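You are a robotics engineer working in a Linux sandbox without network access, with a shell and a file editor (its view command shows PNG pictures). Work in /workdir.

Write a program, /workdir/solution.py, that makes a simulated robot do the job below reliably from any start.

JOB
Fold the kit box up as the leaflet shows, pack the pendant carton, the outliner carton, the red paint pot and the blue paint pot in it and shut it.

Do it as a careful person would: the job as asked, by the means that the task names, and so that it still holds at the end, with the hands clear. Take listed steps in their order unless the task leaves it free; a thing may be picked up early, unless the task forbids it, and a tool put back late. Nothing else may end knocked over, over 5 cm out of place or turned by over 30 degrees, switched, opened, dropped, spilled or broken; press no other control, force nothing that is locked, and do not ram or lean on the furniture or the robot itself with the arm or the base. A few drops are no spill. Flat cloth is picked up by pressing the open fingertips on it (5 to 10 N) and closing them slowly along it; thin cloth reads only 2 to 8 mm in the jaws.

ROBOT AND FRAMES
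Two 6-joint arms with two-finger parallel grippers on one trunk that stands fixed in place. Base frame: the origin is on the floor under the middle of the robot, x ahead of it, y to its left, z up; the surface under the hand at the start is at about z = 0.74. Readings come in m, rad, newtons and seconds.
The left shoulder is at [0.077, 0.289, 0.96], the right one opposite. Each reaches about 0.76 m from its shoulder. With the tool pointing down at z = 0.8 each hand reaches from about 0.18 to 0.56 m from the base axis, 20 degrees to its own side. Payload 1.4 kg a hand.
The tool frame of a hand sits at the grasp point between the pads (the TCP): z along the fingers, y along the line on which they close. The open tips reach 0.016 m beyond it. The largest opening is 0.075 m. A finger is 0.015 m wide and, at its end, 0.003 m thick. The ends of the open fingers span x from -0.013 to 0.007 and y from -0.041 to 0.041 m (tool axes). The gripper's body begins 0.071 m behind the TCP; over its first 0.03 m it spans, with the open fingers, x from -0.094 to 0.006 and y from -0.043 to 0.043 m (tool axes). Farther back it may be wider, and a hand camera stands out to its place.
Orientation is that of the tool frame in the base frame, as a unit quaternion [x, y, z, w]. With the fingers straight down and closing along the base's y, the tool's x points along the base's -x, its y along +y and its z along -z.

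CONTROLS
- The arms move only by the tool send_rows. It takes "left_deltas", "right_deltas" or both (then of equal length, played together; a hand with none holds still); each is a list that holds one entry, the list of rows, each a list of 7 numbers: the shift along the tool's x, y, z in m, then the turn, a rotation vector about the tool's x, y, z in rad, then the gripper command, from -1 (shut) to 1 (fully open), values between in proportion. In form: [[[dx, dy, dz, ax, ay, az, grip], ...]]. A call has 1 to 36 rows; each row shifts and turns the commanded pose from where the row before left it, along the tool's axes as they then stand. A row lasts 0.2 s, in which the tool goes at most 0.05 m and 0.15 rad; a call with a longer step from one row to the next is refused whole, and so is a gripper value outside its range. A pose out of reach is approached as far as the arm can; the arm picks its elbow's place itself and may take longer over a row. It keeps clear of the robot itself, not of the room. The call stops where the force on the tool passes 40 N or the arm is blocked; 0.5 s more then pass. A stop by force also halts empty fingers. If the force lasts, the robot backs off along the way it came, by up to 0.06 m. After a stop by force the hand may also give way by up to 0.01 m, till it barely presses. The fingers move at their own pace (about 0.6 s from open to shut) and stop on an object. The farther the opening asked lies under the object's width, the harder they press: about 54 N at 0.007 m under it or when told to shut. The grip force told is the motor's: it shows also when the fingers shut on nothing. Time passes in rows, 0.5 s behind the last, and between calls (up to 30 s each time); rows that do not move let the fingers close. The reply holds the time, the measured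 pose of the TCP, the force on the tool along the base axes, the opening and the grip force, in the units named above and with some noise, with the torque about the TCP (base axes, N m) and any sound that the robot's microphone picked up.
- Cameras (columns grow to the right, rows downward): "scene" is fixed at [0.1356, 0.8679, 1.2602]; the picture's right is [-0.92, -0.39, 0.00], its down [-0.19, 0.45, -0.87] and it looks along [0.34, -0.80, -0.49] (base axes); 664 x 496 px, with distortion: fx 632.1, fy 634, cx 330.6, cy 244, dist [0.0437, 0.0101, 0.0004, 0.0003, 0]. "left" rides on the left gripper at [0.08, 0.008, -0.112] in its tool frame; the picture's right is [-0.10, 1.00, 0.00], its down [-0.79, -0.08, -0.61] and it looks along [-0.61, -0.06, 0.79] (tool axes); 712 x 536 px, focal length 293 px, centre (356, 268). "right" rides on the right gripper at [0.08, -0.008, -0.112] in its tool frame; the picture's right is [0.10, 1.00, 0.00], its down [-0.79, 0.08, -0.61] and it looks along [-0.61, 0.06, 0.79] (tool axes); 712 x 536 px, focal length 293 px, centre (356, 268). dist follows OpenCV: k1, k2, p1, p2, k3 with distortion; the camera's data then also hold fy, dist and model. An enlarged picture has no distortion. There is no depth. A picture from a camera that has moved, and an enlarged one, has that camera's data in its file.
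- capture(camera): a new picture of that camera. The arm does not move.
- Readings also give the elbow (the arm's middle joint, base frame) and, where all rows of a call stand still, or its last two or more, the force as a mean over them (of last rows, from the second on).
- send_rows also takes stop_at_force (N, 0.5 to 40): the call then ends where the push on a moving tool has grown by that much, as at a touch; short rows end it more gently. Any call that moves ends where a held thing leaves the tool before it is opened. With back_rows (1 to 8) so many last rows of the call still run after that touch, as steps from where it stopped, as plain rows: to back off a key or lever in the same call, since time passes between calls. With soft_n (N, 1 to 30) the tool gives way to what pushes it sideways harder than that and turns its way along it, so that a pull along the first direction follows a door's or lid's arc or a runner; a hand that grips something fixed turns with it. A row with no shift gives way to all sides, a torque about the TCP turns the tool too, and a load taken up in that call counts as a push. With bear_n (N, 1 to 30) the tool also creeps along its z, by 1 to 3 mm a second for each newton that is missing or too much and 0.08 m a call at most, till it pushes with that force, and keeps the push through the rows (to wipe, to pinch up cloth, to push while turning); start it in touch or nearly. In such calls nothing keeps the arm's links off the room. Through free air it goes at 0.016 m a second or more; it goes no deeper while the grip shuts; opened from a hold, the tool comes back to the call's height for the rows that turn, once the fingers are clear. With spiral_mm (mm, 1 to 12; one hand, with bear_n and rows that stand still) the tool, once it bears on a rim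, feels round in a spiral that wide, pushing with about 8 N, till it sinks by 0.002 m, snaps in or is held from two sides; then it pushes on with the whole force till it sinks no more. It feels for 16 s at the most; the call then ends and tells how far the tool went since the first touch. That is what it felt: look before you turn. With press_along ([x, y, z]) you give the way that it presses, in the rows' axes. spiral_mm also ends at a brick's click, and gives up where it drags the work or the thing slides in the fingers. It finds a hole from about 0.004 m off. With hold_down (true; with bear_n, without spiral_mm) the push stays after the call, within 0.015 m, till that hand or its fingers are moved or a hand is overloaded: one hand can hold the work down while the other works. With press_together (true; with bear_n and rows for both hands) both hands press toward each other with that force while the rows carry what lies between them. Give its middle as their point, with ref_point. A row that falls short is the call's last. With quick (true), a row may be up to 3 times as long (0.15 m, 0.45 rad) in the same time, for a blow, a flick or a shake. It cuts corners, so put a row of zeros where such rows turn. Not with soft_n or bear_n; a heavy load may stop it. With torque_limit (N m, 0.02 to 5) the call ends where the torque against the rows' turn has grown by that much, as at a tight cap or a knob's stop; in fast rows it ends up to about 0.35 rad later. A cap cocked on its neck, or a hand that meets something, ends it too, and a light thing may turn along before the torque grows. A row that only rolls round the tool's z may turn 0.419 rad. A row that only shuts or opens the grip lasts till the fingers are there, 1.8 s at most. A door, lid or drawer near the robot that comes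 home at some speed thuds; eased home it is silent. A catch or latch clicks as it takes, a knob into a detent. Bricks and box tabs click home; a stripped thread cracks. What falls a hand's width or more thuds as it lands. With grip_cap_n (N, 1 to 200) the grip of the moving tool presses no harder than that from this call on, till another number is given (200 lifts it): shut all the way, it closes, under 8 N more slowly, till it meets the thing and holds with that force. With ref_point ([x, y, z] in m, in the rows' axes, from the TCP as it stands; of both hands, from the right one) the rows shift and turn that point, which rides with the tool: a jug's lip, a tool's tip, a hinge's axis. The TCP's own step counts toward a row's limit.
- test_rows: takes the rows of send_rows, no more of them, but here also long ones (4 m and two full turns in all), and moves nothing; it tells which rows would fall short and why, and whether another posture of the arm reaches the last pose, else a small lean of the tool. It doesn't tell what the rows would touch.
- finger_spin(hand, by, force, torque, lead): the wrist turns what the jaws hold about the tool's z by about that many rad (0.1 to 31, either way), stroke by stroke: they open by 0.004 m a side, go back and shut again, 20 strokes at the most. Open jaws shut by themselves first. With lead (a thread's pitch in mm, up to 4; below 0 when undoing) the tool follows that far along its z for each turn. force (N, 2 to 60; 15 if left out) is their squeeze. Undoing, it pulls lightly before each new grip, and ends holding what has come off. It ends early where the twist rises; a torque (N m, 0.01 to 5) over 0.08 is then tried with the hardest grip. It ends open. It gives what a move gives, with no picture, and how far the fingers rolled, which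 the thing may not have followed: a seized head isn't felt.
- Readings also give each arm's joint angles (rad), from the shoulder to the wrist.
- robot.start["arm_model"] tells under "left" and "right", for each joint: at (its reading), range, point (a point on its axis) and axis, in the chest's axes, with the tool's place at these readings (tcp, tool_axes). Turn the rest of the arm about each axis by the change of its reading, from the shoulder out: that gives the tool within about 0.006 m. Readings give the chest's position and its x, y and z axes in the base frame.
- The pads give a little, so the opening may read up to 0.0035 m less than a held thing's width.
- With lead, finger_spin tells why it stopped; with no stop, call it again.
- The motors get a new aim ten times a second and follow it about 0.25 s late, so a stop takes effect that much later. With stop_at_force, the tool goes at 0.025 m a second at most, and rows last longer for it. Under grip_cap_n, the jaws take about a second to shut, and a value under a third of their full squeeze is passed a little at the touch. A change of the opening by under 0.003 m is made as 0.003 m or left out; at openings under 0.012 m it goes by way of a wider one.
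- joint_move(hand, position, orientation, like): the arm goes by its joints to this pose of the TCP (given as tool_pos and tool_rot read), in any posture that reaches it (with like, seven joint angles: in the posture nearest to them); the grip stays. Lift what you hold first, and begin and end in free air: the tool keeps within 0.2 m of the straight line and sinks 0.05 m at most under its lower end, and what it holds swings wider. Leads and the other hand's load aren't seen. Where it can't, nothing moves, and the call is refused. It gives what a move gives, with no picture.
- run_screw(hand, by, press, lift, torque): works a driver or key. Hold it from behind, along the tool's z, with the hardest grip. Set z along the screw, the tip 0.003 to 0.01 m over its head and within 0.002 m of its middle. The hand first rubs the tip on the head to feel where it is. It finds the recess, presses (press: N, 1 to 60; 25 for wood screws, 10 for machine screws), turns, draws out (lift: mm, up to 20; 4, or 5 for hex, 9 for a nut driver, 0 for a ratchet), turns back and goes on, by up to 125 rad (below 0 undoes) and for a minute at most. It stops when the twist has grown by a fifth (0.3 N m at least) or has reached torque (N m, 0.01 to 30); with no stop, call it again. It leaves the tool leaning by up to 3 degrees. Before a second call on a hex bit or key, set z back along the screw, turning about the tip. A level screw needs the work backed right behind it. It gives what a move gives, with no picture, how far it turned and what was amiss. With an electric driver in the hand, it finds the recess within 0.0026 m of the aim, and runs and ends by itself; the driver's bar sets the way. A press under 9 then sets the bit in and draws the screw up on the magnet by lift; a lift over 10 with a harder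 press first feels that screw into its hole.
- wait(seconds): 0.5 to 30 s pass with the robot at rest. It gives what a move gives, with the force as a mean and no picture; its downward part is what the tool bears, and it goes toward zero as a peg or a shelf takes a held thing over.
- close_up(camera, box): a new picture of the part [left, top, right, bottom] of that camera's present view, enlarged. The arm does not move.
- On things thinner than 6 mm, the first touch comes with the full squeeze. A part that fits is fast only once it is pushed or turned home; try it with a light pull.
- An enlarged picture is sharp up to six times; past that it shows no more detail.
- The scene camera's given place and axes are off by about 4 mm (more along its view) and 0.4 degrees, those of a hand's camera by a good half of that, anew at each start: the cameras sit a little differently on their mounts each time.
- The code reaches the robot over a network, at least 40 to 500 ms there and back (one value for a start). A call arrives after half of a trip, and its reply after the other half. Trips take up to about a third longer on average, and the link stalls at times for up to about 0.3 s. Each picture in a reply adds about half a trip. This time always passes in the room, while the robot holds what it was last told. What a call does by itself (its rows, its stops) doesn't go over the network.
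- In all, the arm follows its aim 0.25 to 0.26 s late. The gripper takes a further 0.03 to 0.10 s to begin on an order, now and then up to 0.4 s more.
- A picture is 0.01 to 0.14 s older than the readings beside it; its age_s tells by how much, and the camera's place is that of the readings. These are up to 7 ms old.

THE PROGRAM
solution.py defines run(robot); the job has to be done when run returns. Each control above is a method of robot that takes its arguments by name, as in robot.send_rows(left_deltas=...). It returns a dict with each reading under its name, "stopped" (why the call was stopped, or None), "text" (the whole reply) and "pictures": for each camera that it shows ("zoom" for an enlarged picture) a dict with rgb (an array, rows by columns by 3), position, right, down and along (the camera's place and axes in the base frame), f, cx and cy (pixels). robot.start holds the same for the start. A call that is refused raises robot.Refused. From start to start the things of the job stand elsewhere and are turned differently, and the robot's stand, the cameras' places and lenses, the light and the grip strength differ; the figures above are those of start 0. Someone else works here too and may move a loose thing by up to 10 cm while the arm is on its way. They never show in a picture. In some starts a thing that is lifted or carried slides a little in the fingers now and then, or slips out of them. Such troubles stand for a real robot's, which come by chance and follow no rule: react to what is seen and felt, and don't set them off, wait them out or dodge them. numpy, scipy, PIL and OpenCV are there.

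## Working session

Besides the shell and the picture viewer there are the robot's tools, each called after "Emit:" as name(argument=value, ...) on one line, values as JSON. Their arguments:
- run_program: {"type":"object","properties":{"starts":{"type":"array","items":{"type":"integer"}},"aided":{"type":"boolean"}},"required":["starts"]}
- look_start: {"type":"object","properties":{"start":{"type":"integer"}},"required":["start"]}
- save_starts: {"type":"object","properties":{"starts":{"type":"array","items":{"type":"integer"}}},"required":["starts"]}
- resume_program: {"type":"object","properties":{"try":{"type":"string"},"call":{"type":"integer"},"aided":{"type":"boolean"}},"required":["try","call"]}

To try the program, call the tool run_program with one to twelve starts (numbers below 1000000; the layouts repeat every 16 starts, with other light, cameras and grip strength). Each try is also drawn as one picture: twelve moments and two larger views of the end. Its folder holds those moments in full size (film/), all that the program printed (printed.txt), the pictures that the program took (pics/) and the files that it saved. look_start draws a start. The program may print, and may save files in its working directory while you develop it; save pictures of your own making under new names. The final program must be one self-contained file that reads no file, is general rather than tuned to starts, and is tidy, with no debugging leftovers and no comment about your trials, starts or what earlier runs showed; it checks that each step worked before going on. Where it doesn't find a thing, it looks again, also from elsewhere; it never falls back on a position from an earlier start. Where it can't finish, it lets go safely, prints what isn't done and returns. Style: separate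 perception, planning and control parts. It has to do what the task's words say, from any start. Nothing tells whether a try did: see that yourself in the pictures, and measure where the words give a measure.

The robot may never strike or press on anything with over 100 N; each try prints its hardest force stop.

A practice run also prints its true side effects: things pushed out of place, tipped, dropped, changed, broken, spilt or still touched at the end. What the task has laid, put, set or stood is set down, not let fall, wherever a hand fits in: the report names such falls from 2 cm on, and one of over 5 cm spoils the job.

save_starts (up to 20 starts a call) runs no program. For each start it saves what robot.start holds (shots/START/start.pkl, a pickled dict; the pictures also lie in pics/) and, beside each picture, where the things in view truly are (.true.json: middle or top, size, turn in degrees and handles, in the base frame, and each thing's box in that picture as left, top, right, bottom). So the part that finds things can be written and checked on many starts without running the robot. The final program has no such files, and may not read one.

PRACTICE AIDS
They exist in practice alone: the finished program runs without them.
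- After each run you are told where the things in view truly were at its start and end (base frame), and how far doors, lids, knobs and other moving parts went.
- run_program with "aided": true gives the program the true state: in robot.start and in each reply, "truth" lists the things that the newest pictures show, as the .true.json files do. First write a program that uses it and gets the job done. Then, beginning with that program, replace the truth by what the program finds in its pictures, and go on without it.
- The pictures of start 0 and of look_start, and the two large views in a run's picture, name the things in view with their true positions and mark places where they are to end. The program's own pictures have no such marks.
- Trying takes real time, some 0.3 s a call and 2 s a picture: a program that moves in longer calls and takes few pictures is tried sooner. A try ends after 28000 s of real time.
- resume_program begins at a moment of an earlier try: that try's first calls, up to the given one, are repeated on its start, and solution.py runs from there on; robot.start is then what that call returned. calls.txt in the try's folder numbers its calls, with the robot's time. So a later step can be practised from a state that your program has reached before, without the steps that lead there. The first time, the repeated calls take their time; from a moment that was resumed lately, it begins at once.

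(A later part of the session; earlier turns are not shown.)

Emit:
run_program(starts=[76,69], aided=true)

```text
start 76: the program ran to its end; ended at 1355 s after 566 calls; force stops 1, the hardest at 40 N; side effects: none; picture: runs/078_start76/film.png
truly, at the start (base frame, m): kit box middle [0.388, 0.133, 0.741], turned -33.0 degrees; pendant carton middle [0.377, -0.26, 0.75], turned 34.0 degrees; kit box inside top [0.389, 0.134, 0.743], turned -33.0 degrees; outliner carton middle [0.569, -0.236, 0.75], turned -131.0 degrees; red paint pot middle [0.358, -0.175, 0.752], turned -16.0 degrees; blue paint pot middle [0.285, -0.202, 0.752], turned -153.0 degrees; kit box front wall middle [0.328, 0.042, 0.741], turned to -0.0 degrees (shut 90.0, open 0.0); kit box left front ear middle [0.243, 0.099, 0.741], turned to -0.0 degrees (shut 90.0, open 0.0); kit box wall top middle [0.312, 0.017, 0.741], turned to -0.0 degrees (shut 90.0, open 0.0); kit box left side middle [0.301, 0.189, 0.741], turned to -0.0 degrees (shut 90.0, open 0.0); kit box inner wall middle [0.296, -0.007, 0.741], turned to 0.0 degrees (shut 90.0, open 0.0); kit box right front ear middle [0.415, -0.014, 0.741], turned to -0.0 degrees (shut 90.0, open 0.0); kit box right side middle [0.474, 0.076, 0.741], turned to -0.0 degrees (shut 90.0, open 0.0); kit box back wall middle [0.447, 0.223, 0.741], turned to -0.0 degrees (shut 90.0, open 0.0); kit box left back ear middle [0.36, 0.279, 0.741], turned to 0.0 degrees (shut 90.0, open 0.0); kit box right back ear middle [0.533, 0.167, 0.741], turned to 0.0 degrees (shut 90.0, open 0.0)
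truly, at the end (base frame, m): kit box middle [0.375, 0.124, 0.742], turned 14.0 degrees; pendant carton middle [0.377, -0.26, 0.75], turned 34.0 degrees; kit box inside top [0.374, 0.126, 0.743], turned 14.0 degrees; outliner carton middle [0.569, -0.236, 0.75], turned -131.0 degrees; red paint pot middle [0.409, -0.337, 0.752], turned -15.0 degrees; blue paint pot middle [0.285, -0.202, 0.752], turned -153.0 degrees; kit box lid middle [0.324, 0.329, 0.741], turned to 0.1 degrees (shut 90.0, open 0.0); kit box left lid wing middle [0.234, 0.311, 0.742], turned to 0.1 degrees (shut 90.0, open 0.0); kit box lid flap middle [0.301, 0.425, 0.742], turned to 0.0 degrees (shut 90.0, open 0.0); kit box left back ear middle [0.31, 0.188, 0.768], turned to 91.5 degrees (shut 90.0, open 0.0); kit box back wall middle [0.349, 0.229, 0.742], turned to -0.2 degrees (shut 90.0, open 0.0); kit box right lid wing middle [0.413, 0.355, 0.742], turned to 0.1 degrees (shut 90.0, open 0.0); kit box right back ear middle [0.402, 0.212, 0.768], turned to 89.0 degrees (shut 90.0, open 0.0); kit box left side middle [0.3, 0.106, 0.768], turned to 89.3 degrees (shut 90.0, open 0.0); kit box right side middle [0.449, 0.142, 0.768], turned to 89.3 degrees (shut 90.0, open 0.0); kit box wall top middle [0.393, 0.048, 0.795], turned to 89.4 degrees (shut 90.0, open 0.0)
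truly, parts that move: kit box front wall turns from 90 (shut) to 0 (open) degrees: -0 at the start, -0.3 to 91.8 on the way, 89.5 at the end; kit box left front ear turns from 90 (shut) to 0 (open) degrees: -0 at the start, -8.1 to 153.4 on the way, 89.6 at the end; kit box wall top turns from 90 (shut) to 0 (open) degrees: -0 at the start, -1.5 to 90.5 on the way, 89.4 at the end; kit box left side turns from 90 (shut) to 0 (open) degrees: -0 at the start, -0 to 138.6 on the way, 89.3 at the end; kit box inner wall turns from 90 (shut) to 0 (open) degrees: 0 at the start, 0 to 124.6 on the way, 89.9 at the end; kit box right front ear turns from 90 (shut) to 0 (open) degrees: -0 at the start, -8.1 to 144.8 on the way, 89.6 at the end; kit box right side turns from 90 (shut) to 0 (open) degrees: -0 at the start, -0 to 138.6 on the way, 89.3 at the end; kit box back wall turns from 90 (shut) to 0 (open) degrees: -0 at the start, -1.9 to 1.2 on the way, -0.2 at the end

start 69: the program ran to its end; ended at 1573 s after 636 calls; force stops 0; side effects: none; picture: runs/078_start69/film.png
truly, at the start (base frame, m): kit box middle [0.489, 0.15, 0.741], turned 12.0 degrees; pendant carton middle [0.624, -0.257, 0.75], turned 83.0 degrees; kit box inside top [0.489, 0.151, 0.743], turned 12.0 degrees; outliner carton middle [0.482, -0.213, 0.75], turned 164.0 degrees; red paint pot middle [0.315, -0.049, 0.752], turned -123.0 degrees; blue paint pot middle [0.298, -0.151, 0.752], turned -107.0 degrees; kit box left side middle [0.388, 0.129, 0.741], turned to -0.0 degrees (shut 90.0, open 0.0); kit box left front ear middle [0.41, 0.023, 0.741], turned to -0.0 degrees (shut 90.0, open 0.0); kit box left back ear middle [0.367, 0.234, 0.741], turned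 to 0.0 degrees (shut 90.0, open 0.0); kit box front wall middle [0.511, 0.043, 0.741], turned to -0.0 degrees (shut 90.0, open 0.0); kit box wall top middle [0.517, 0.014, 0.741], turned to -0.0 degrees (shut 90.0, open 0.0); kit box inner wall middle [0.523, -0.015, 0.741], turned to -0.0 degrees (shut 90.0, open 0.0); kit box back wall middle [0.467, 0.256, 0.741], turned to -0.0 degrees (shut 90.0, open 0.0); kit box left lid wing middle [0.356, 0.341, 0.741], turned to 0.0 degrees (shut 90.0, open 0.0); kit box right side middle [0.59, 0.17, 0.741], turned to -0.0 degrees (shut 90.0, open 0.0); kit box right front ear middle [0.612, 0.065, 0.741], turned to -0.0 degrees (shut 90.0, open 0.0)
truly, at the end (base frame, m): kit box middle [0.368, 0.123, 0.742], turned 13.0 degrees; pendant carton middle [0.624, -0.257, 0.75], turned 83.0 degrees; kit box inside top [0.367, 0.125, 0.743], turned 13.0 degrees; outliner carton middle [0.482, -0.213, 0.75], turned 164.0 degrees; red paint pot middle [0.372, -0.299, 0.752], turned -123.0 degrees; blue paint pot middle [0.289, -0.263, 0.752], turned -106.0 degrees; kit box lid middle [0.319, 0.329, 0.741], turned to 0.0 degrees (shut 90.0, open 0.0); kit box left lid wing middle [0.228, 0.311, 0.742], turned to 0.2 degrees (shut 90.0, open 0.0); kit box lid flap middle [0.296, 0.425, 0.742], turned to 0.0 degrees (shut 90.0, open 0.0); kit box left back ear middle [0.304, 0.185, 0.769], turned to 97.1 degrees (shut 90.0, open 0.0); kit box back wall middle [0.343, 0.229, 0.742], turned to -0.0 degrees (shut 90.0, open 0.0); kit box right back ear middle [0.396, 0.211, 0.769], turned to 88.8 degrees (shut 90.0, open 0.0); kit box right lid wing middle [0.408, 0.354, 0.742], turned to 0.2 degrees (shut 90.0, open 0.0); kit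 box left side middle [0.293, 0.106, 0.768], turned to 88.9 degrees (shut 90.0, open 0.0); kit box right side middle [0.443, 0.141, 0.768], turned to 88.9 degrees (shut 90.0, open 0.0); kit box wall top middle [0.386, 0.047, 0.795], turned to 82.3 degrees (shut 90.0, open 0.0)
truly, parts that move: kit box left side turns from 90 (shut) to 0 (open) degrees: -0 at the start, -0 to 136.2 on the way, 88.9 at the end; kit box left front ear turns from 90 (shut) to 0 (open) degrees: -0 at the start, -3.3 to 156.7 on the way, 89.6 at the end; kit box left back ear turns from 90 (shut) to 0 (open) degrees: 0 at the start, -3.3 to 162.5 on the way, 97.1 at the end; kit box front wall turns from 90 (shut) to 0 (open) degrees: -0 at the start, -0.4 to 91.4 on the way, 89.5 at the end; kit box wall top turns from 90 (shut) to 0 (open) degrees: -0 at the start, -0.1 to 82.3 on the way, 82.3 at the end; kit box inner wall turns from 90 (shut) to 0 (open) degrees: -0 at the start, -0 to 123.1 on the way, 96.9 at the end; kit box back wall turns from 90 (shut) to 0 (open) degrees: -0 at the start, -1.3 to 3 on the way, -0 at the end; kit box left lid wing turns from 90 (shut) to 0 (open) degrees: 0 at the start, 0 to 0.3 on the way, 0.2 at the end
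```

```bash
cd /workdir && for s in 76 69; do sed -n '/== latching/,$p' runs/078_start$s/log.txt | cut -c1-200; done
```

```text
== latching the front wall (call 505, t 1219, real 755)
  slide left 1.00 [-79   0  32] by [-1 61]
  box [374 123] 14 [ 0 -1] be+=95/89 | 95[1] 95 98
  push right 0.94 (10 -17,-23) (10 -17,-23) hold [  0 108] (30 -0,-0)
    touch left aim [  0. 108.   3.] got [  0.5 108.9   3.5]
    press (80 10,10)
    touch left aim [ 56.  -74.5  59.5] got [ 56.8 -74.8  59.6]
SOUND 553 click, click
  box [377 122] 14 [ 2 -2] front=89/90 | 92[1] 94[2] 95 93 93
== lifting the wing+ (call 565, t 1350, real 841)
end call 566 t 1354
== latching the front wall (call 573, t 1431, real 875)
  slide left 1.00 [80 45 32] by [-14 102]
  box [369 124] 14 [2 1]  | 90[2] 95 91
  push right 0.94 (10 -17,-23) (10 -17,-23) hold [  0 108] (30 -0,-0)
    touch left aim [  0. 108.   3.] got [ -0.1 109.1   2.8]
    press (80 10,-5)
    touch left aim [ 56.  -74.5  59.5] got [ 54.2 -75.2  59.4]
SOUND 622 click, click
  box [372 121] 14 [ 4 -2] front=92/90 | 95[1] 96[1] 91 92 91
== lifting the wing+ (call 635, t 1568, real 949)
end call 636 t 1573
```

```bash
cd /workdir && sed -n '/^def downward_turns/,/^def /p' src/d_planning.py | head -20; sed -n '/^def plan_hold/,/^def /p' src/d_planning.py;  sed -n '/^def plan_roll/,/^class /p' src/d_planning.py | head -50; grep -n "FINGER\b\|FINGER =" -A6 src/b_models.py | head -30; sed -n '/^    def explain/,/^class /p' src/c_perception.py; sed -n '/^    def scan/,/^    def explain/p' src/c_perception.py
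```

```text
def downward_turns(yaw_step=30, leans=(-35, -18, 0, 18, 35)):
    """Orientations of a tool that points down, and how far each leans."""
    grid = [(yaw, x, y) for yaw in range(-150, 151, yaw_step) for x in leans for y in leans if np.hypot(x, y) < 40]
    return np.array([tool_turn(*each) for each in grid]), np.array([np.hypot(x, y) for _, x, y in grid])


def lowest_tip(R):
def plan_hold(arm, room, places, turns_and_leans=None, force=HOLD):
    """The ways in which a hand can press on one of the places. Gives a function that chooses among them."""
    turns, leans = turns_and_leans or downward_turns()
    feet, R = np.repeat(places, len(turns), 0), np.tile(turns, (len(places), 1, 1))
    costs = 0.004 * np.tile(leans, len(places)) + 0.02 * np.repeat(np.arange(len(places)), len(turns))
    scores = np.minimum(ease(arm, room, feet, R, lowest_tip(R), 0, -force * Z),
                        ease(arm, room, feet + STANDOFF * Z, R, lowest_tip(R), 0))
    order = np.argsort(costs - scores)[:min(250, (scores > 0.2).sum())]
    q = arm.true_joints(feet - apply(R, lowest_tip(R)), R)[order]
    commanded = q + arm.torques(q, -force * Z, TIP) / STIFFNESS  # the robot keeps these poses apart, too
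    middles, radii = arm.spheres(np.stack([q, commanded], 1), 0)

    def best(other_spheres, limit):
        if not len(order):
            return Goal(), -np.inf
        gap = ((sphere_distance(middles, other_spheres) - radii).min(-1) + (0, 14)).min(-1)
        total = np.minimum(np.minimum(scores[order], limit), (gap - 5 - room.caution) / 25) - costs[order]
        i = order[total.argmax()]
        return Goal(feet[i], R[i], lowest_tip(R[i])), total.max()

    return best


def plan_push(arms, room, paths, costs, places, ignore):
def plan_roll(arms, room):
    """One finger pushes the front wall upright and rolls the inner wall over; then the jaws pinch both."""
    wall, knee = room.box.angles["front"], room.box.angles["top"] + room.box.angles["inner"]

    def row(wall, knee, opening, force, reach=36.0, above=3.0):
        slope = wall + knee
        return (*on_inner_wall(wall, slope, reach, above), np.interp(slope, (190, 250), (-20, -2)), opening, 1,
                force * np.interp(slope, (100, 180, 240), (1, 0, -0.3)),
                force * np.interp(slope, (100, 160), (0, -1)), 0)

    y, z, *rest = start = row(wall, knee, 55, 0, 24, 20)
    way = [(y, z + 55, *rest), start]  # near the crease at first, or the inner wall would give way too soon
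    way += [row(angle, knee + give, 55, force, 21, 4) for angle, give, force
            in ((min(wall + 12, 64), 2, 1), (70, 4, 1.5), (84, 6, 2.5), (93, 8, 3))]
    rolling = (92, 72, 55, 2.5, 30), (91, 92, 55, 3.5), (91, 112, 52, 4), (90, 135, 46, 4), (88, 155, 38, 4)
    way += [row(*each) for each in rolling if each[1] > knee + 12]
    way += [(-78, 15, -2, 24, 0, 0, 0, 0), (-78, 15, -2, 0, 0, 0, 0, 0)]
    places = [(x, y) for y in (65, 108, 160) for x in (0, -35, 35)]
    return plan_across(arms, room, way, places, FRONT_PARTS, -46, (-22,))


@dataclass
class Latch:
    def explain(self, views, loose=()):
        """Takes pictures in; where they fit badly, other guesses and another order are tried.
        Gives the two best shares of the outline that they confirm."""
        guesses = self.scan(views, loose) if loose else [{}]
        before, best = (self.state, self.covariance), (-np.inf,)
        for order, guess in itertools.product((1, -1)[:len(views)], guesses):
            self.adopt(*before)
            self.reset(self.angles(guess), list(guess.values()), 7.0)
            shares, worth = [], -400.0 * (guess is not guesses[0])
            for view in views[::order]:
                shares.append(self.see(view, 45) or 0)
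                worth += agreement(view, self.box(), view.camera()) + 15e3 * shares[-1]
            best = max(best, (worth, sorted(shares)[-2:], self.state, self.covariance), key=lambda outcome: outcome[0])
            if best[1][0] >= self.CLEAR:
                break
        self.adopt(*best[2:])
        return best[1]

    def see(self, view, radius=24):
        """Takes a picture in, if the box can be fitted to it. Gives the share of the box's outline that was met,
        or None if too little of it is in sight."""
        self.forget_posture(view.arm.name)
        state, covariance, met = self.fit(view, self.state, [each for each in self.RADII if each <= radius])
        share = met.mean() if len(met) >= 40 else None
        if share and share >= self.ENOUGH:
            self.adopt(state, covariance)
        return share

    def foresee(self, hand, q, free, wanted):
        """How unsure the wanted parts of the state would be after a picture from these joint angles."""
        arm = self.arms[hand]
        outline = Outline(self.box(), Camera(*arm.camera_pose(q), arm.focal, arm.centre))
        camera_slopes = self.camera_slopes(lambda errors: arm.camera_pose(q, errors), arm.errors)
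        information = np.linalg.inv(self.covariance)
        for marks, doubt in ((outline.borders(), 1.0), (outline.flutes(), 4.0)):
            slopes, noise = self.slopes(outline, in_sight(free, marks), hand, camera_slopes)
            information += slopes.T @ (slopes / (doubt * noise[:, None]) ** 2)
        return np.linalg.slogdet(np.linalg.inv(information)[np.ix_(wanted, wanted)])[1]


# --- Finding things in maps of the table -----------------------------------------------

class Survey:
    def scan(self, views, loose):
        """Guesses at the angles of creases that may have any: those that explain the pictures best, and a rival."""
        fitted = []
        for view in views:
            self.forget_posture(view.arm.name)
            state = self.fit(view, self.state, self.RADII[:-3], loose)[0]
            fitted.append((view, self.box(state), view.camera(state[self.ERRORS[view.arm.name]])))
        angles = {name: self.box().angles[name] for name in loose}

        def worth(name, angle):
            return (sum(agreement(view, box.folded(angles | {name: angle}), camera) for view, box, camera in fitted)
                    - 5 * min(abs(angle - self.box().angles[name]), 35))

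        for name in (*loose, *loose[-2::-1]):
            ranked = sorted(np.r_[angles[name], 0:max(angles[name], 97):6], key=partial(worth, name), reverse=True)
            angles[name] = ranked[0]
        bumps = [angle for i, angle in enumerate(ranked) if i and np.abs(np.array(ranked[:i]) - angle).min() > 6.1]
        return [angles] + [angles | {loose[0]: angle} for angle in bumps[:1]]

    def explain(self, views, loose=()):
```

```bash
cd /workdir && ls && wc -l src/*.py && diff -r src bak/076/src && echo same
```

```text
bak
dev
dry.py
fin.sh
lg.sh
mk.sh
mont.py
ortho.py
ov.sh
pics
runs
shots
sim.py
solution.py
src
start0
t
v.sh
    93 src/a_geometry.py
   380 src/b_models.py
   586 src/c_perception.py
   799 src/d_planning.py
   786 src/e_control.py
   284 src/f_job.py
  2928 total
same
```

```bash
cd /workdir && cat src/f_job.py
```

```text
# ======================================================================================
# The job
# ======================================================================================

FOLDING_PLACE, ROLLING_PLACE, SHUTTING_PLACE = (372, 40, 0), (372, 125, 14), (372, 15, 0)  # x, y and yaw of the box
FAR_WING_PLACE, NEAR_WING_PLACE = (395, 0, 22), (387, 18, -4)
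PLACES = FOLDING_PLACE, ROLLING_PLACE, FAR_WING_PLACE, NEAR_WING_PLACE, SHUTTING_PLACE


@dataclass
class Step:
    """A fold: how it is planned and done, and how far it has come."""
    what: str
    place: tuple  # where the box lies best for it
    plan: callable  # of the room
    do: callable  # of the plan; gives the angles that creases should have afterward
    creases: tuple  # those that may end at any angle
    wanted: float  # angle of the first of them that needs no further attempt
    least: float  # angle with which the job goes on after several attempts
    good: float = 0.45  # score of a plan that is good enough
    needless: float = np.inf  # angle with which it is left out


class Job:
    NEAR = 14.0  # the box is not moved by less

    def __init__(self, robot):
        self.rig = Rig(robot)
        self.room, self.arms = self.rig.room, self.rig.arms

    def find_everything(self, views):
        rig, room = self.rig, self.room
        if rig.find_box(views):
            room.table = find_table(views) or room.table
            room.leaflet = find_leaflet(views, room.table)
        return room.leaflet and all([rig.find_item(views, item.name) for item in ITEMS])

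    def take_stock(self):
        rig, views = self.rig, []
        for lean in (-8, -18, -13):
            try:
                if self.room.table is None:
                    rig.find_wall(lean)
                views += rig.survey()
                if self.find_everything(views):
                    for hand in list(rig.hands.values())[::-1]:
                        rig.calibrate(hand)
                    return
            except Trouble as trouble:
                self.recover(trouble)
        raise Trouble("blank, table, leaflet and items were not all found")

    # --- Making room

    def move_item(self, name, plan_of, done):
        """Carries an item as planned till it is where it should be. One that cannot be taken is drawn away first,
        and one that fell into its place or into the box is set down properly if a hand can get at it."""
        rig, room, fallen = self.rig, self.room, False
        for _ in range(8):
            item = room.items.get(name) or self.search(name)
            carry = plan_of(item) if fallen or not done(item) else Transfer()
            if carry.score <= 0 and (done(item) or item.origin[2] > TABLE):
                return
            pull = None if carry.score > 0 else plan_pull(self.arms, room, rig.parked_spheres(), item)
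            try:
                if pull is None:
                    Carrying(rig, carry).run()
                elif pull.score > 0:
                    pull_item(rig, pull, item)
                else:
                    raise Trouble(f"no hand can get at the {name}")
                fallen = False
            except Trouble as trouble:
                room.attempt, fallen = room.attempt + 1, name not in room.items
                self.recover(trouble, 12)
                self.look_over(room.box)
                room.items.pop(name, None)
        raise Trouble(f"the {name} could not be put where it belongs")

    def search(self, name):
        """Looks for an item all over the table and in the box, and then closely at what seems to be it."""
        rig = self.rig
        for strict in (True, False):
            views = rig.survey() + [rig.view_from_above(self.room.box.origin)]
            for upright in (True, False):
                wrong = []
                while len(wrong) < 3 and rig.find_item(views, name, upright, wrong):
                    wrong.append(self.room.items[name])
                    with suppress(Trouble):
                        return rig.check_item(rig.view_from_above(wrong[-1].origin), wrong[-1], strict=strict)
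        self.room.items.pop(name, None)
        raise Trouble(f"the {name} is nowhere to be seen")

    def in_the_way(self, item, boxes, gap):
        return any(item.distance(box.cloud() * (1, 1, 0) + (TABLE + 10) * Z).min() < gap for box in boxes)

    def clearing(self, boxes, item):
        return plan_clearing(self.arms, self.room, self.rig.parked_spheres(), item, boxes)

    def set_aside(self, item, boxes, gap):
        later = [next(stations(self.room, *place), self.room.box) for place in PLACES]
        self.move_item(item.name, partial(self.clearing, boxes + later),
                       lambda item: not self.in_the_way(item, boxes, gap))

    def move_box(self, target):
        for _ in range(6):
            if self.room.box.apart(target) < self.NEAR:
                return
            stage, _ = plan_stage(self.arms, replace(self.room, items={}), target)
            way = swept(self.room.box, stage)
            for item in list(self.room.items.values()):
                if item.origin[2] == TABLE and self.in_the_way(item, way[2:], 14):
                    self.set_aside(item, way, 14)
            stage, plan = plan_stage(self.arms, self.room, target)
            slide_box(self.rig, plan)
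            self.look_over(stage)

    def better_station(self, step, enough):
        """A place at which the box would lie better for a step, unless its plan has enough of a score already."""
        room = self.room
        bare = replace(room, items={name: item for name, item in room.items.items() if item.origin[2] > TABLE})
        best, target = step.plan(bare).score, None
        if best < enough and max(room.box.angles["side+"], room.box.angles["side-"]) > 50:
            for station in itertools.islice(stations(room, *step.place), 40):
                score = step.plan(replace(bare, box=station)).score if station.apart(room.box) > self.NEAR else -np.inf
                if score > best + 0.05:
                    best, target = score, station
                if best >= step.good + 0.05:
                    break
        return target

    def arrange(self, step):
        """A plan for a step, after the box and the items were moved if they had to be."""
        room = self.room
        for enough in (step.good, step.good - 0.2, 0.1):
            target = self.better_station(step, enough)
            if target is None:
                break
            self.move_box(target)
        plan = step.plan(room)
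        for gap in (30, 60, 90):
            for item in list(room.items.values()):
                if (item.origin[2] == TABLE and plan.score < step.good and self.in_the_way(item, [room.box], gap)
                        and step.plan(replace(room, items={})).score > plan.score + 0.1):
                    self.set_aside(item, [room.box], gap)
                    plan = step.plan(room)
        if plan.score < 0:
            raise Trouble("the hands cannot get at the box")
        return plan

    # --- Folding

    def recover(self, trouble, play=MAX_OPENING):
        print("Trying again:", trouble)
        self.room.caution += 8 * ("would meet" in str(trouble))
        self.rig.withdraw(play)

    def look_over(self, expected, loose=()):
        for _ in range(3):
            try:
                return self.rig.inspect(expected, loose)
            except Trouble as trouble:
                self.recover(trouble)
                loose = [name for name in CREASES if name in loose or not (expected.latched and name in LATCHED)]
        raise Trouble("the box is not to be seen as it should be")

    def carry_out(self, step):
        room, name = self.room, step.creases[0]
        if room.box.angles[name] >= step.needless:
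            return
        for attempt in range(8):
            room.attempt, before, plan = attempt, room.box.angles[name], None
            try:
                plan = self.arrange(step)
                expected = step.do(plan)
            except Trouble as trouble:
                self.recover(trouble)
                expected = {}
            self.look_over(room.box.folded(expected), step.creases[:1] if expected is LATCHED else step.creases)
            if room.box.angles[name] >= np.interp(attempt, (0, 4), (step.wanted, step.least)):
                return
            if plan and room.box.angles[name] < before + 3:
                room.misses += (plan,)
        raise Trouble(f"{step.what} did not work")

    def levering(self, fold, place, wanted=None):
        """The steps that lift a panel off the table and, if an angle is wanted, push it far past square."""
        rig, name = self.rig, fold.name

        def plan_of(room):
            return plan_lever(self.arms, room, fold, rig.parked_spheres())

        def lift(plan):
            return {name: Levering(rig, plan).lift(37)}

        def push_over(plan):
            return {name: Levering(rig, plan).push_over()}

        steps = [Step(f"lifting the {name}", place, plan_of, lift, (name,), 35, 30, 0.7)]
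        if wanted:
            steps.append(Step(f"folding the {name}", place, plan_of, push_over, (name,), wanted, wanted - 6, 0.7))
        return steps

    def pushing(self, what, place, plan_of, expected, wanted, least):
        def push(plan):
            Pushing(self.rig, plan).run()
            return expected

        return Step(what, place, lambda room: plan_of(self.arms, room), push, tuple(expected), wanted, least)

    def folding_steps(self):
        sides = [self.levering(Fold(name, 53, (0, -25, 25, -50, 50), 14, 27, 135, 7, 13), FOLDING_PLACE, 79)
                 for name in ("side+", "side-")]
        steps = sum(sorted(sides, key=lambda steps: -steps[0].plan(replace(self.room, items={})).score), [])
        steps += self.levering(Fold("inner", 49.7, (0, -12, 12), 4, 18, 95), FOLDING_PLACE)
        steps += [replace(fold, what=f"checking the {fold.creases[0]}", needless=78) for _, fold in sides]
        for name, wanted in (("back ear+", 86), ("back ear-", 86), ("front ear+", 80), ("front ear-", 80)):
            plan_of = partial(plan_ear, name=name)
            steps.append(self.pushing(f"folding the {name}", FOLDING_PLACE, plan_of, {name: 90}, wanted, 70))
        steps.append(self.pushing("raising the front wall", ROLLING_PLACE, plan_raise,
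                                  {"front": 44, "inner": 52}, 33, 25))
        steps.append(Step("latching the front wall", ROLLING_PLACE, lambda room: plan_latch(self.arms, room),
                          lambda plan: Latching(self.rig, plan).run(), ("front", "inner"), 84, 84))
        wings = ("wing-", "wing+") if self.room.box.lid_right else ("wing+", "wing-")
        for name, place in zip(wings, (FAR_WING_PLACE, NEAR_WING_PLACE)):
            steps += self.levering(Fold(name, 45, (230, 215, 245), 20, 34, 156, 7, nose=0), place, 86)
        steps += self.levering(Fold("flap", 43, (0, -15, 15), 20, 30, 113, 0), SHUTTING_PLACE, 60)
        steps.append(self.pushing("raising the lid", SHUTTING_PLACE, plan_lift_lid, {"back": 36, "lid": 0}, 24, 15))
        return steps

    def shutting_step(self):
        def shut(plan):
            Closing(self.rig, plan).run()
            return SHUT

        return Step("shutting the lid", SHUTTING_PLACE, lambda room: plan_shut(self.arms, room), shut,
                    ("lid", "back", "flap"), 85, 83)

    # --- Packing

    def place_for_packing(self):
        for _ in range(3):
            try:
                self.move_box(next(stations(self.room, *SHUTTING_PLACE), self.room.box))
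                return self.arrange(self.shutting_step())
            except Trouble as trouble:
                self.recover(trouble)
                self.look_over(self.room.box)

    def pack(self, name):
        def plan_of(item):
            plan = plan_packing(self.arms, self.room, self.rig.parked_spheres(), item)
            return plan if plan.score > 0 else self.clearing([self.room.box], item)

        self.move_item(name, plan_of, lambda item: leeway(self.room.box, item) > -1)

    def tasks(self):
        """What is to be done, in order: pairs of words and an action."""
        tasks = [(step.what, partial(self.carry_out, step)) for step in self.folding_steps()]
        tasks.append(("placing the box", self.place_for_packing))
        tasks += [(f"packing the {item.name}", partial(self.pack, item.name)) for item in ITEMS]
        return tasks + [("shutting the lid", partial(self.carry_out, self.shutting_step()))]


def run(robot):
    job, left = Job(robot), ["everything"]
    try:
        job.take_stock()
        tasks = job.tasks()
        for number, (_, action) in enumerate(tasks):
            left = [what for what, _ in tasks[number:]]
            job.room.start_afresh()
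            action()
        print("The box is folded, packed and shut.")
    except Exception as trouble:
        print(f"Stopped: {trouble}. Not done: {', '.join(left)}.")
    try:
        job.rig.withdraw()
        for hand in job.rig.hands.values():
            job.rig.park(hand)
    except Trouble as trouble:
        print(f"The hands could not be parked: {trouble}.")
```

```bash
cd /workdir && cat src/e_control.py | sed -n 1,420p
```

```text
# ======================================================================================
# Control
# ======================================================================================

class Link:
    """Calls the robot and keeps its latest readings."""

    def __init__(self, robot):
        self.robot, self.readings, self.clicks = robot, dict(robot.start), 0

    def call(self, control, **arguments):
        try:
            reply = getattr(self.robot, control)(**arguments)
        except self.robot.Refused as refusal:
            raise Trouble(f"the robot refused {control}: {refusal}") from refusal
        self.readings.update(reply)
        self.clicks += reply.get("heard", "").count("click")
        return reply


class Hand:
    """Moves one arm. The joints are soft, so friction and the wanted force are added to the commands."""

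    ASTRAY = 0.045  # a joint's lag in free air which shows that the robot's commanded pose is another one

    def __init__(self, link, name):
        self.link, self.name, self.arm = link, name, Arm(name, link.robot.start)
        self.aim = self.command = self.arm.start_joints
        self.heading, self.trim, self.force = np.zeros(6), np.zeros(6), np.zeros(3)
        self.tip, self.grip = TIP, self.opening
        self.sag = vec(0, 0.003, 0.004, 0, 0, 0)  # refined after each swing through free air
        self.adrift = False  # after a stop, the robot's commanded pose is known only roughly

    @property
    def q(self):
        return np.array(self.link.readings[self.name + "_joint angles"])[MOVING_JOINTS]

    @property
    def opening(self):
        return self.link.readings[self.name + "_opening"] * 1e3

    @property
    def squeeze(self):
        return self.link.readings[self.name + "_gripper_force"]

    def where(self, tip=None):
        """Measured place of a point of the tool."""
        q = self.q - GIVE * self.arm.torques(self.q, self.force, self.tip)
        p, R = self.arm.true_pose(q)
        return p + R @ (self.tip if tip is None else tip)

    def aimed(self):
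        p, R = self.arm.true_pose(self.aim)
        return p + R @ self.tip, R

    def lag(self):
        """How far the joints are behind their commands, beyond what friction and weight explain."""
        return self.command - self.q + self.sag - self.arm.dead_band(self.q) * self.heading

    def pushing(self):
        """The force that the tip exerts, from how far the joints lag."""
        torque = STIFFNESS * self.lag()
        levers = np.stack([self.arm.torques(self.q, axis, self.tip) for axis in (X, Y, Z)], 1)
        weight = 1 / (STIFFNESS * DEAD_BAND)
        return np.linalg.lstsq(levers * weight[:, None], torque * weight, rcond=None)[0]

    def correct(self, most):
        """Adds to the next commands what the joints fall short by, up to a pushing force of most."""
        wanted = self.aim + GIVE * self.arm.torques(self.aim, self.force, self.tip)
        self.trim = self.trim + 0.6 * (wanted - self.q)
        self.trim *= most / max(np.linalg.norm(self.pushing()), most)

    def spheres(self):
        return np.column_stack(self.arm.spheres(self.q, self.opening))

    def move(self, *goals, grip_cap=None):
        """Goes straight from goal to goal."""
        (p, R), tip, grip, force, rows = self.aimed(), self.tip, self.grip, self.force, []
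        for goal in goals:
            end_tip = tip if goal.tip is None else goal.tip
            end_R = R if goal.R is None else goal.R
            end_p = p + R @ (end_tip - tip) if goal.p is None else goal.p
            grip = grip if goal.grip is None else goal.grip
            swing = log_rot(R.T @ end_R)
            shift = np.linalg.norm(end_p - end_R @ end_tip - p + R @ tip)
            count = max(shift / goal.speed, np.linalg.norm(swing) / min(0.11, goal.speed / 100),
                        np.linalg.norm(goal.force - force) / 4, 1)
            share = np.linspace(0, 1, int(np.ceil(count - 1e-3)) + 1)[1:, None]
            turns, tips = R @ exp_rot(share * swing), tip + share * (end_tip - tip)
            aims = self.arm.true_joints(p + share * (end_p - p) - apply(turns, tips), turns)
            rows += zip(aims, tips, force + share * (goal.force - force), [grip] * len(aims))
            p, R, tip, force = end_p, end_R, end_tip, goal.force
        self.play(rows, grip_cap)

    def regain(self):
        """Tells the robot its commanded pose outright, as rows only shift it."""
        q = np.clip(self.q, self.arm.limits[0] + 0.03, self.arm.limits[1] - 0.03)
        p, R = self.arm.pose(q)
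        with suppress(Trouble):
            self.link.call("joint_move", hand=self.name, position=(p / 1e3).tolist(),
                           orientation=Rotation.from_matrix(R).as_quat().tolist(), like=np.insert(q, 2, 0).tolist())
            self.aim, self.command, self.heading, self.adrift = q, q, np.zeros(6), False

    def swing(self, route, grip):
        """Goes by the joints through free air."""
        for way in (route, route[-1:]):
            if self.adrift:
                self.regain()
            rows, q, self.trim = [], self.aim, np.zeros(6)
            for end in way:
                for share in np.linspace(0, 1, int(np.abs(end - q).max() / 0.08) + 2)[1:]:
                    rows.append((q + share * (end - q), self.tip, np.zeros(3), grip))
                q = end
            self.play(rows)
            if np.abs(self.lag()).max() < self.ASTRAY:
                break
            self.adrift = True
        self.sag = self.sag - 0.2 * np.clip(self.lag(), -0.015, 0.015)

    def play(self, rows, grip_cap=None):
        """A row holds the joints' aim, the point of the tool that presses, its force, and the opening."""
        states, sources, aim, command, heading = [], [], self.aim, self.command, self.heading
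        for number, (next_aim, tip, force, grip) in enumerate(rows + rows[-1:]):
            if self.arm.margin(next_aim) < min(self.arm.margin(self.aim), 0) - 0.06:
                raise Trouble(f"the {self.name} hand cannot reach where it has to go")
            heading = np.clip(heading + (next_aim - aim) / 0.002, -1, 1)
            torque = self.arm.torques(next_aim, force, tip)
            target = (next_aim + self.trim - self.sag + self.arm.dead_band(next_aim) * heading
                      + torque * (1 / STIFFNESS + GIVE))
            target = np.clip(target, self.arm.limits[0] + 0.01, self.arm.limits[1] - 0.01)
            p, R = self.arm.pose(np.array([command, target]))
            parts = int(max(np.linalg.norm(p[1] - p[0]) / 46, np.linalg.norm(log_rot(R[0].T @ R[1])) / 0.14)) + 1
            states += [(command + (target - command) * (k + 1) / parts, next_aim, heading, tip, force, grip)
                       for k in range(parts)]
            sources += [min(number, len(rows) - 1)] * parts
            aim, command = next_aim, target
        for first in range(0, len(states), 36):
            interrupted = self.send(states[first:first + 36], grip_cap)
            if interrupted is not None:
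                return self.play(rows[sources[first + interrupted]:], grip_cap)

    def send(self, states, grip_cap):
        """Gives the row at which the call ended because the jaws lost their load, if it did."""
        p, R = self.arm.pose(np.array([self.command] + [state[0] for state in states]))
        grips = np.clip([2 * state[-1] / MAX_OPENING - 1 for state in states], -1, 1)
        back = transposed(R[:-1])
        rows = np.column_stack([apply(back, np.diff(p, axis=0)) / 1e3, log_rot(back @ R[1:]), grips])
        options = {} if grip_cap is None else {"grip_cap_n": grip_cap}
        reply = self.link.call("send_rows", **{self.name + "_deltas": [rows.tolist()]}, **options)
        hitch = reply["stopped"] or next((text for key, text in reply.items() if "out of reach" in key), "")
        number = re.search(r"row (\d+)", hitch)
        row = min(int(number[1]), len(states)) - 1 if number else len(states) - 1
        self.command, self.aim, self.heading, self.tip, self.force, self.grip = states[row]
        self.adrift = self.adrift or bool(hitch)
        if reply["stopped"]:
            self.halt()
        if "left the tool" in hitch:
            return row
        if hitch:
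            self.trim = np.zeros(6)
            raise Trouble(f"the {self.name} arm did not get through: {hitch}")

    def halt(self):
        """After a stop, the robot holds the pose that the hand is in."""
        self.command = self.aim = self.q
        self.heading, self.force, self.adrift = np.zeros(6), np.zeros(3), True

    def wait(self, seconds):
        stopped = self.link.call("wait", seconds=seconds).get("stopped")
        if stopped:
            if self.name + " hand" in stopped:
                self.halt()
            raise Trouble(f"an arm did not hold still: {stopped}")

    def settle(self, p):
        """Corrects the aim till the tip is over p."""
        for _ in range(3):
            miss = (p - self.where()) * (1, 1, 0)
            if np.linalg.norm(miss) < 1.5:
                break
            self.move(Goal(self.aimed()[0] + 0.8 * miss))

    def lower_to(self, p, above, beyond):
        """Comes down on p from straight above, and aims somewhat beyond it."""
        self.move(Goal(p + above * Z))
        self.settle(p)
        self.move(Goal(vec(*self.aimed()[0][:2], p[2] - beyond), speed=4))

    def touch_down(self, p, force):
        """Sets the tip on the surface at p and presses. Returns where it stands."""
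        self.lower_to(p, 9, 6)
        foot = self.where()
        self.move(Goal(foot, force=-force * Z))
        return foot


class Rig:
    """Both hands, and what they know of the room."""

    PARKING = block_points((250, 290), (330, 280), (930, 1000))
    LOOKOUT = vec(320, 130, 1000)
    SURVEY = [(vec(330, 110, 1000), -90, -8, 0), (vec(420, 180, 1050), -10, -25, 0),  # of the left hand
              (vec(370, 310, 1050), 40, -18, -18), (vec(320, 290, 1000), 55, -8, 0)]

    def __init__(self, robot):
        self.link, self.room = Link(robot), Room()
        self.hands = {name: Hand(self.link, name) for name in HANDS}
        self.arms = {name: hand.arm for name, hand in self.hands.items()}
        self.tracker = Tracker(self.arms)
        self.survey_shifts = itertools.cycle([vec(0, 0, 0), vec(20, 35, -15), vec(-10, -30, -10)])

    def other(self, hand):
        return self.hands[HANDS[hand.name == "left"]]

    # --- Moving through free air

    def parking(self, hand):
        """Joint angles at which a hand is out of the way."""
        p = self.PARKING * (1, -hand.arm.mirror[1], 1)
        R = np.array([DOWN] * len(p))
        score = ease(hand.arm, self.room, p, R, TIP, 0, working=False, room_for=25.0)
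        return hand.arm.true_joints(p - R @ TIP, R)[np.argmax(score - 0.02 * np.arange(len(p)))]

    def parked_spheres(self):
        """For each hand, where the other one is when it is parked."""
        return {name: np.column_stack(self.other(hand).arm.spheres(self.parking(self.other(hand)), 0))
                for name, hand in self.hands.items()}

    def swing(self, hand, q, grip, margin=30.0):
        if hand.arm.margin(q) < -0.06:
            raise Trouble(f"the {hand.name} hand cannot reach where it has to go")
        if np.abs(q - hand.aim).max() > 0.03 or grip != hand.grip:
            self.tracker.forget_posture(hand.name)
            hand.swing(plan_route(hand.arm, self.room, hand.aim, q, max(grip, hand.opening), margin,
                                  others=self.other(hand).spheres()), grip)

    def park(self, hand):
        self.swing(hand, self.parking(hand), 0)

    def travel(self, hand, goal, margin=30.0):
        hand.tip = goal.tip
        self.swing(hand, hand.arm.true_joints(goal.p - goal.R @ goal.tip, goal.R), goal.grip, margin)

    def make_way(self, hand, spheres):
        """Parks the other hand unless it is well clear of the spheres that a hand will sweep."""
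        other = self.other(hand).spheres()
        if (sphere_distance(other[:, :3], spheres) - other[:, 3]).min() < 60:
            self.park(self.other(hand))

    def lift_off(self, hand):
        """Stops pressing and draws a hand back along its fingers, tilting them if the arm needs that."""
        foot, hand.trim = hand.where(), np.zeros(6)
        tilts = sorted(block_points(*[(0, -10, 10, -20, 20, -35, 35)] * 2, (0,)), key=np.linalg.norm)
        turns = exp_rot(np.radians(tilts)) @ hand.aimed()[1]
        ends = foot - 85 * turns[..., 2]
        free = ease(hand.arm, self.room, ends, turns, hand.tip, hand.opening, others=self.other(hand).spheres())
        best = np.argmax(np.where(turns[:, 2, 2] < -0.5, np.minimum(free, 0.4), -99))
        hand.move(Goal(foot + 3 * Z), Goal(ends[best], turns[best], speed=15))

    def withdraw(self, play=MAX_OPENING):
        """Both hands let go of whatever they touch."""
        waiting = [hand for hand in sorted(self.hands.values(), key=lambda hand: np.linalg.norm(hand.force))
                   if self.room.clearance(*hand.arm.spheres(hand.q, hand.opening), working=False) < 15]
        for hand in waiting * 3:
            if hand in waiting:
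                hand.trim = np.zeros(6)
                with suppress(Trouble):
                    grip = min(hand.opening + play, MAX_OPENING) if hand.opening > 2 else 0
                    hand.move(Goal(hand.where(), grip=grip), *[Goal()] * 3)
                    self.lift_off(hand)
                    waiting.remove(hand)

    # --- Looking

    def view(self, hand, obstacles=()):
        picture, other = self.link.call("capture", camera=hand.name)["pictures"][hand.name], self.other(hand)
        return View(hand.arm, hand.opening, picture, [*obstacles, *hulls_of_arm(other.arm, other.q, other.opening)])

    def take_in(self, view, radius=24):
        share = self.tracker.see(view, radius)
        self.room.box = self.tracker.box()
        return share

    def confirm(self, views, loose=(), enough=Tracker.ENOUGH, sure=Tracker.SURE):
        """Whether the views show the box as it is thought to be, but for creases that may have any angle."""
        shares = self.tracker.explain(views, loose)
        self.room.box = self.tracker.box()
        return shares[-1] >= sure and shares[0] >= enough

    def expect(self, box, shift, swivel):
        self.tracker.expect(box, shift, swivel)
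        self.room.box = self.tracker.box()

    def find_wall(self, lean):
        """The wall may be near on the right, so the right hand looks for it before it leaves the middle."""
        hand, views = self.hands["right"], []
        self.park(self.other(hand))
        for yaw in (-10, -45, -80):
            self.travel(hand, Goal(self.LOOKOUT * (1, -1, 1), tool_turn(yaw, lean), 0 * X, 0.0))
            views.append(self.view(hand))
        self.room.table = find_table(views)
        if self.room.table is None:
            raise Trouble("the table's corner is not to be seen")

    def survey(self):
        """Views that cover the table, each time from other places."""
        views, shift = [], next(self.survey_shifts)
        for hand in self.hands.values():
            side = -hand.arm.mirror[1]
            self.park(self.other(hand))
            for p, yaw, lean_x, lean_y in self.SURVEY:
                places = np.linspace(p + shift, self.LOOKOUT, 6) * (1, side, 1)
                turns = np.array([tool_turn(side * yaw, lean_x, side * lean_y)] * len(places))
                free = ease(hand.arm, self.room, places, turns, 0 * X, 0, working=False, room_for=100.0) > 0.45
                if free.any():
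                    self.travel(hand, Goal(places[free.argmax()], turns[0], 0 * X, 0.0))
                    views.append(self.view(hand))
        return views

    def view_of(self, target, cost, hands=HANDS, opening=0.0):
        arms = {name: self.arms[name] for name in hands}
        name, q = plan_view(arms, self.room, target, opening, self.parked_spheres(), cost)
        hand = self.hands[name]
        way = np.linspace(hand.aim, q, 4)
        self.make_way(hand, np.vstack([np.column_stack(hand.arm.spheres(each, opening)) for each in way]))
        self.swing(hand, q, opening)
        return self.view(hand)

    def best_view(self, target, wanted, earlier=(), hands=HANDS, opening=0.0):
        """A view from a new place that tells about the wanted parts of the tracker's state."""
        def cost(name, q):
            eye = self.arms[name].camera_pose(q)[0]
            return (20 * sum(np.linalg.norm(eye - view.camera().eye) < 100 for view in earlier)
                    + self.tracker.foresee(name, q, free[name], wanted))

        free = {name: free_pixels(Camera(arm.lens, arm.lens_turn, arm.focal, arm.centre), hand_hulls(opening))
                for name, arm in self.arms.items()}
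        return self.view_of(target, cost, hands, opening)

    def view_from_above(self, target):
        return self.view_of(target, lambda name, q: np.linalg.norm((self.arms[name].camera_pose(q)[0] - target)[:2]))

    def find_box(self, views):
        box = locate_box(views, self.tracker.box(), 180)
        if box is not None:
            self.expect(box, 15, 4)
        return box is not None and self.confirm(views)

    def find_item(self, views, name, upright=True, wrong=()):
        """Where the views show an item, apart from the other items and from the wrong places."""
        def possible(points):
            taken = [other.distance(points + 10 * Z) < 5 for other in (*room.items.values(), *wrong)]
            return (room.table.support(points) > -12) & (room.leaflet.distance(points) > 10) & ~np.any(taken, 0)

        room = self.room
        room.items.pop(name, None)
        item = find_item(views, next(replace(item, upright=upright) for item in ITEMS if item.name == name), possible)
        if item is not None:
            in_box = np.abs(room.box.local(item.origin)).max() < 75
            room.items[name] = replace(item, origin=item.origin + CARD * Z * in_box)
        return item is not None

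    def check_item(self, view, item, doubt=15, strict=False):
        measured = measure_item(view, item, doubt, strict)
        if measured is None:
            raise Trouble(f"the {item.name} is not where it should be")
        self.room.items[item.name] = measured
        return measured

    def calibrate(self, hand):
        """Measures an arm's errors against the flat blank."""
        views, wanted = [], Tracker.ERRORS[hand.name][Arm.LASTING]
        for y in (0, 120, -40):
            views.append(self.best_view(self.room.box.at(0, y, 0), wanted, views, [hand.name], MAX_OPENING))
            self.take_in(views[-1], 45)
        self.tracker.see_fingertips(views)

    def sight(self, hand, was, point, obstacles=()):
        """Looks at the box from where a hand is about to touch it. Gives how far a point of it has moved."""
        self.expect(self.room.box, 2.0, 0.7)
        share = self.take_in(self.view(hand, obstacles))
        shift = self.room.box.at(*was.local(point)) - point
        if share is not None and share < 0.4 or np.linalg.norm(shift) > 15:
            raise Trouble("the box is not where it was")
        return shift

    def inspect(self, box, loose=()):
        """Measures the box after it was handled: it should be like this one, but loose creases may have any angle."""
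        wanted = np.r_[Tracker.PLACE, self.tracker.angles(loose)]
        for attempt in range(2):
            if attempt:
                box = locate_box(self.survey(), box, 60) or box
            self.expect(box, 10, 5)
            target = np.mean([box.middle(name) for name in ("base", *loose, *loose)], 0)
            views = [self.best_view(target, wanted)]
            for enough in (Tracker.SURE, Tracker.ENOUGH):
                views.append(self.best_view(target, wanted, views))
                before = self.tracker.state, self.tracker.covariance
                if self.confirm(views, loose, enough):
                    return
                self.tracker.adopt(*before)
        raise Trouble("the box is not to be seen as it should be")


class Levering:
    """Folds a panel with one hand that is anchored on the parent panel. In each pass the jaws bite
    the panel's edge and the hand rolls; the crease keeps a part of that, and the next bite is deeper."""

    CLEAR = 2.5  # roll at which one finger stands on the card and the other is surely off the table
    FIRST_ROLL = 30.0  # the first bite is too shallow for more
    BITE, SQUEEZE, INWARD = 12.0, 8.5, 0.08
    DWELL, LONG_DWELL = 7.0, 18.0

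    def __init__(self, rig, lever):
        self.rig, self.lever, self.hand = rig, lever, rig.hands[lever.hand]
        self.foot = None

    @property
```

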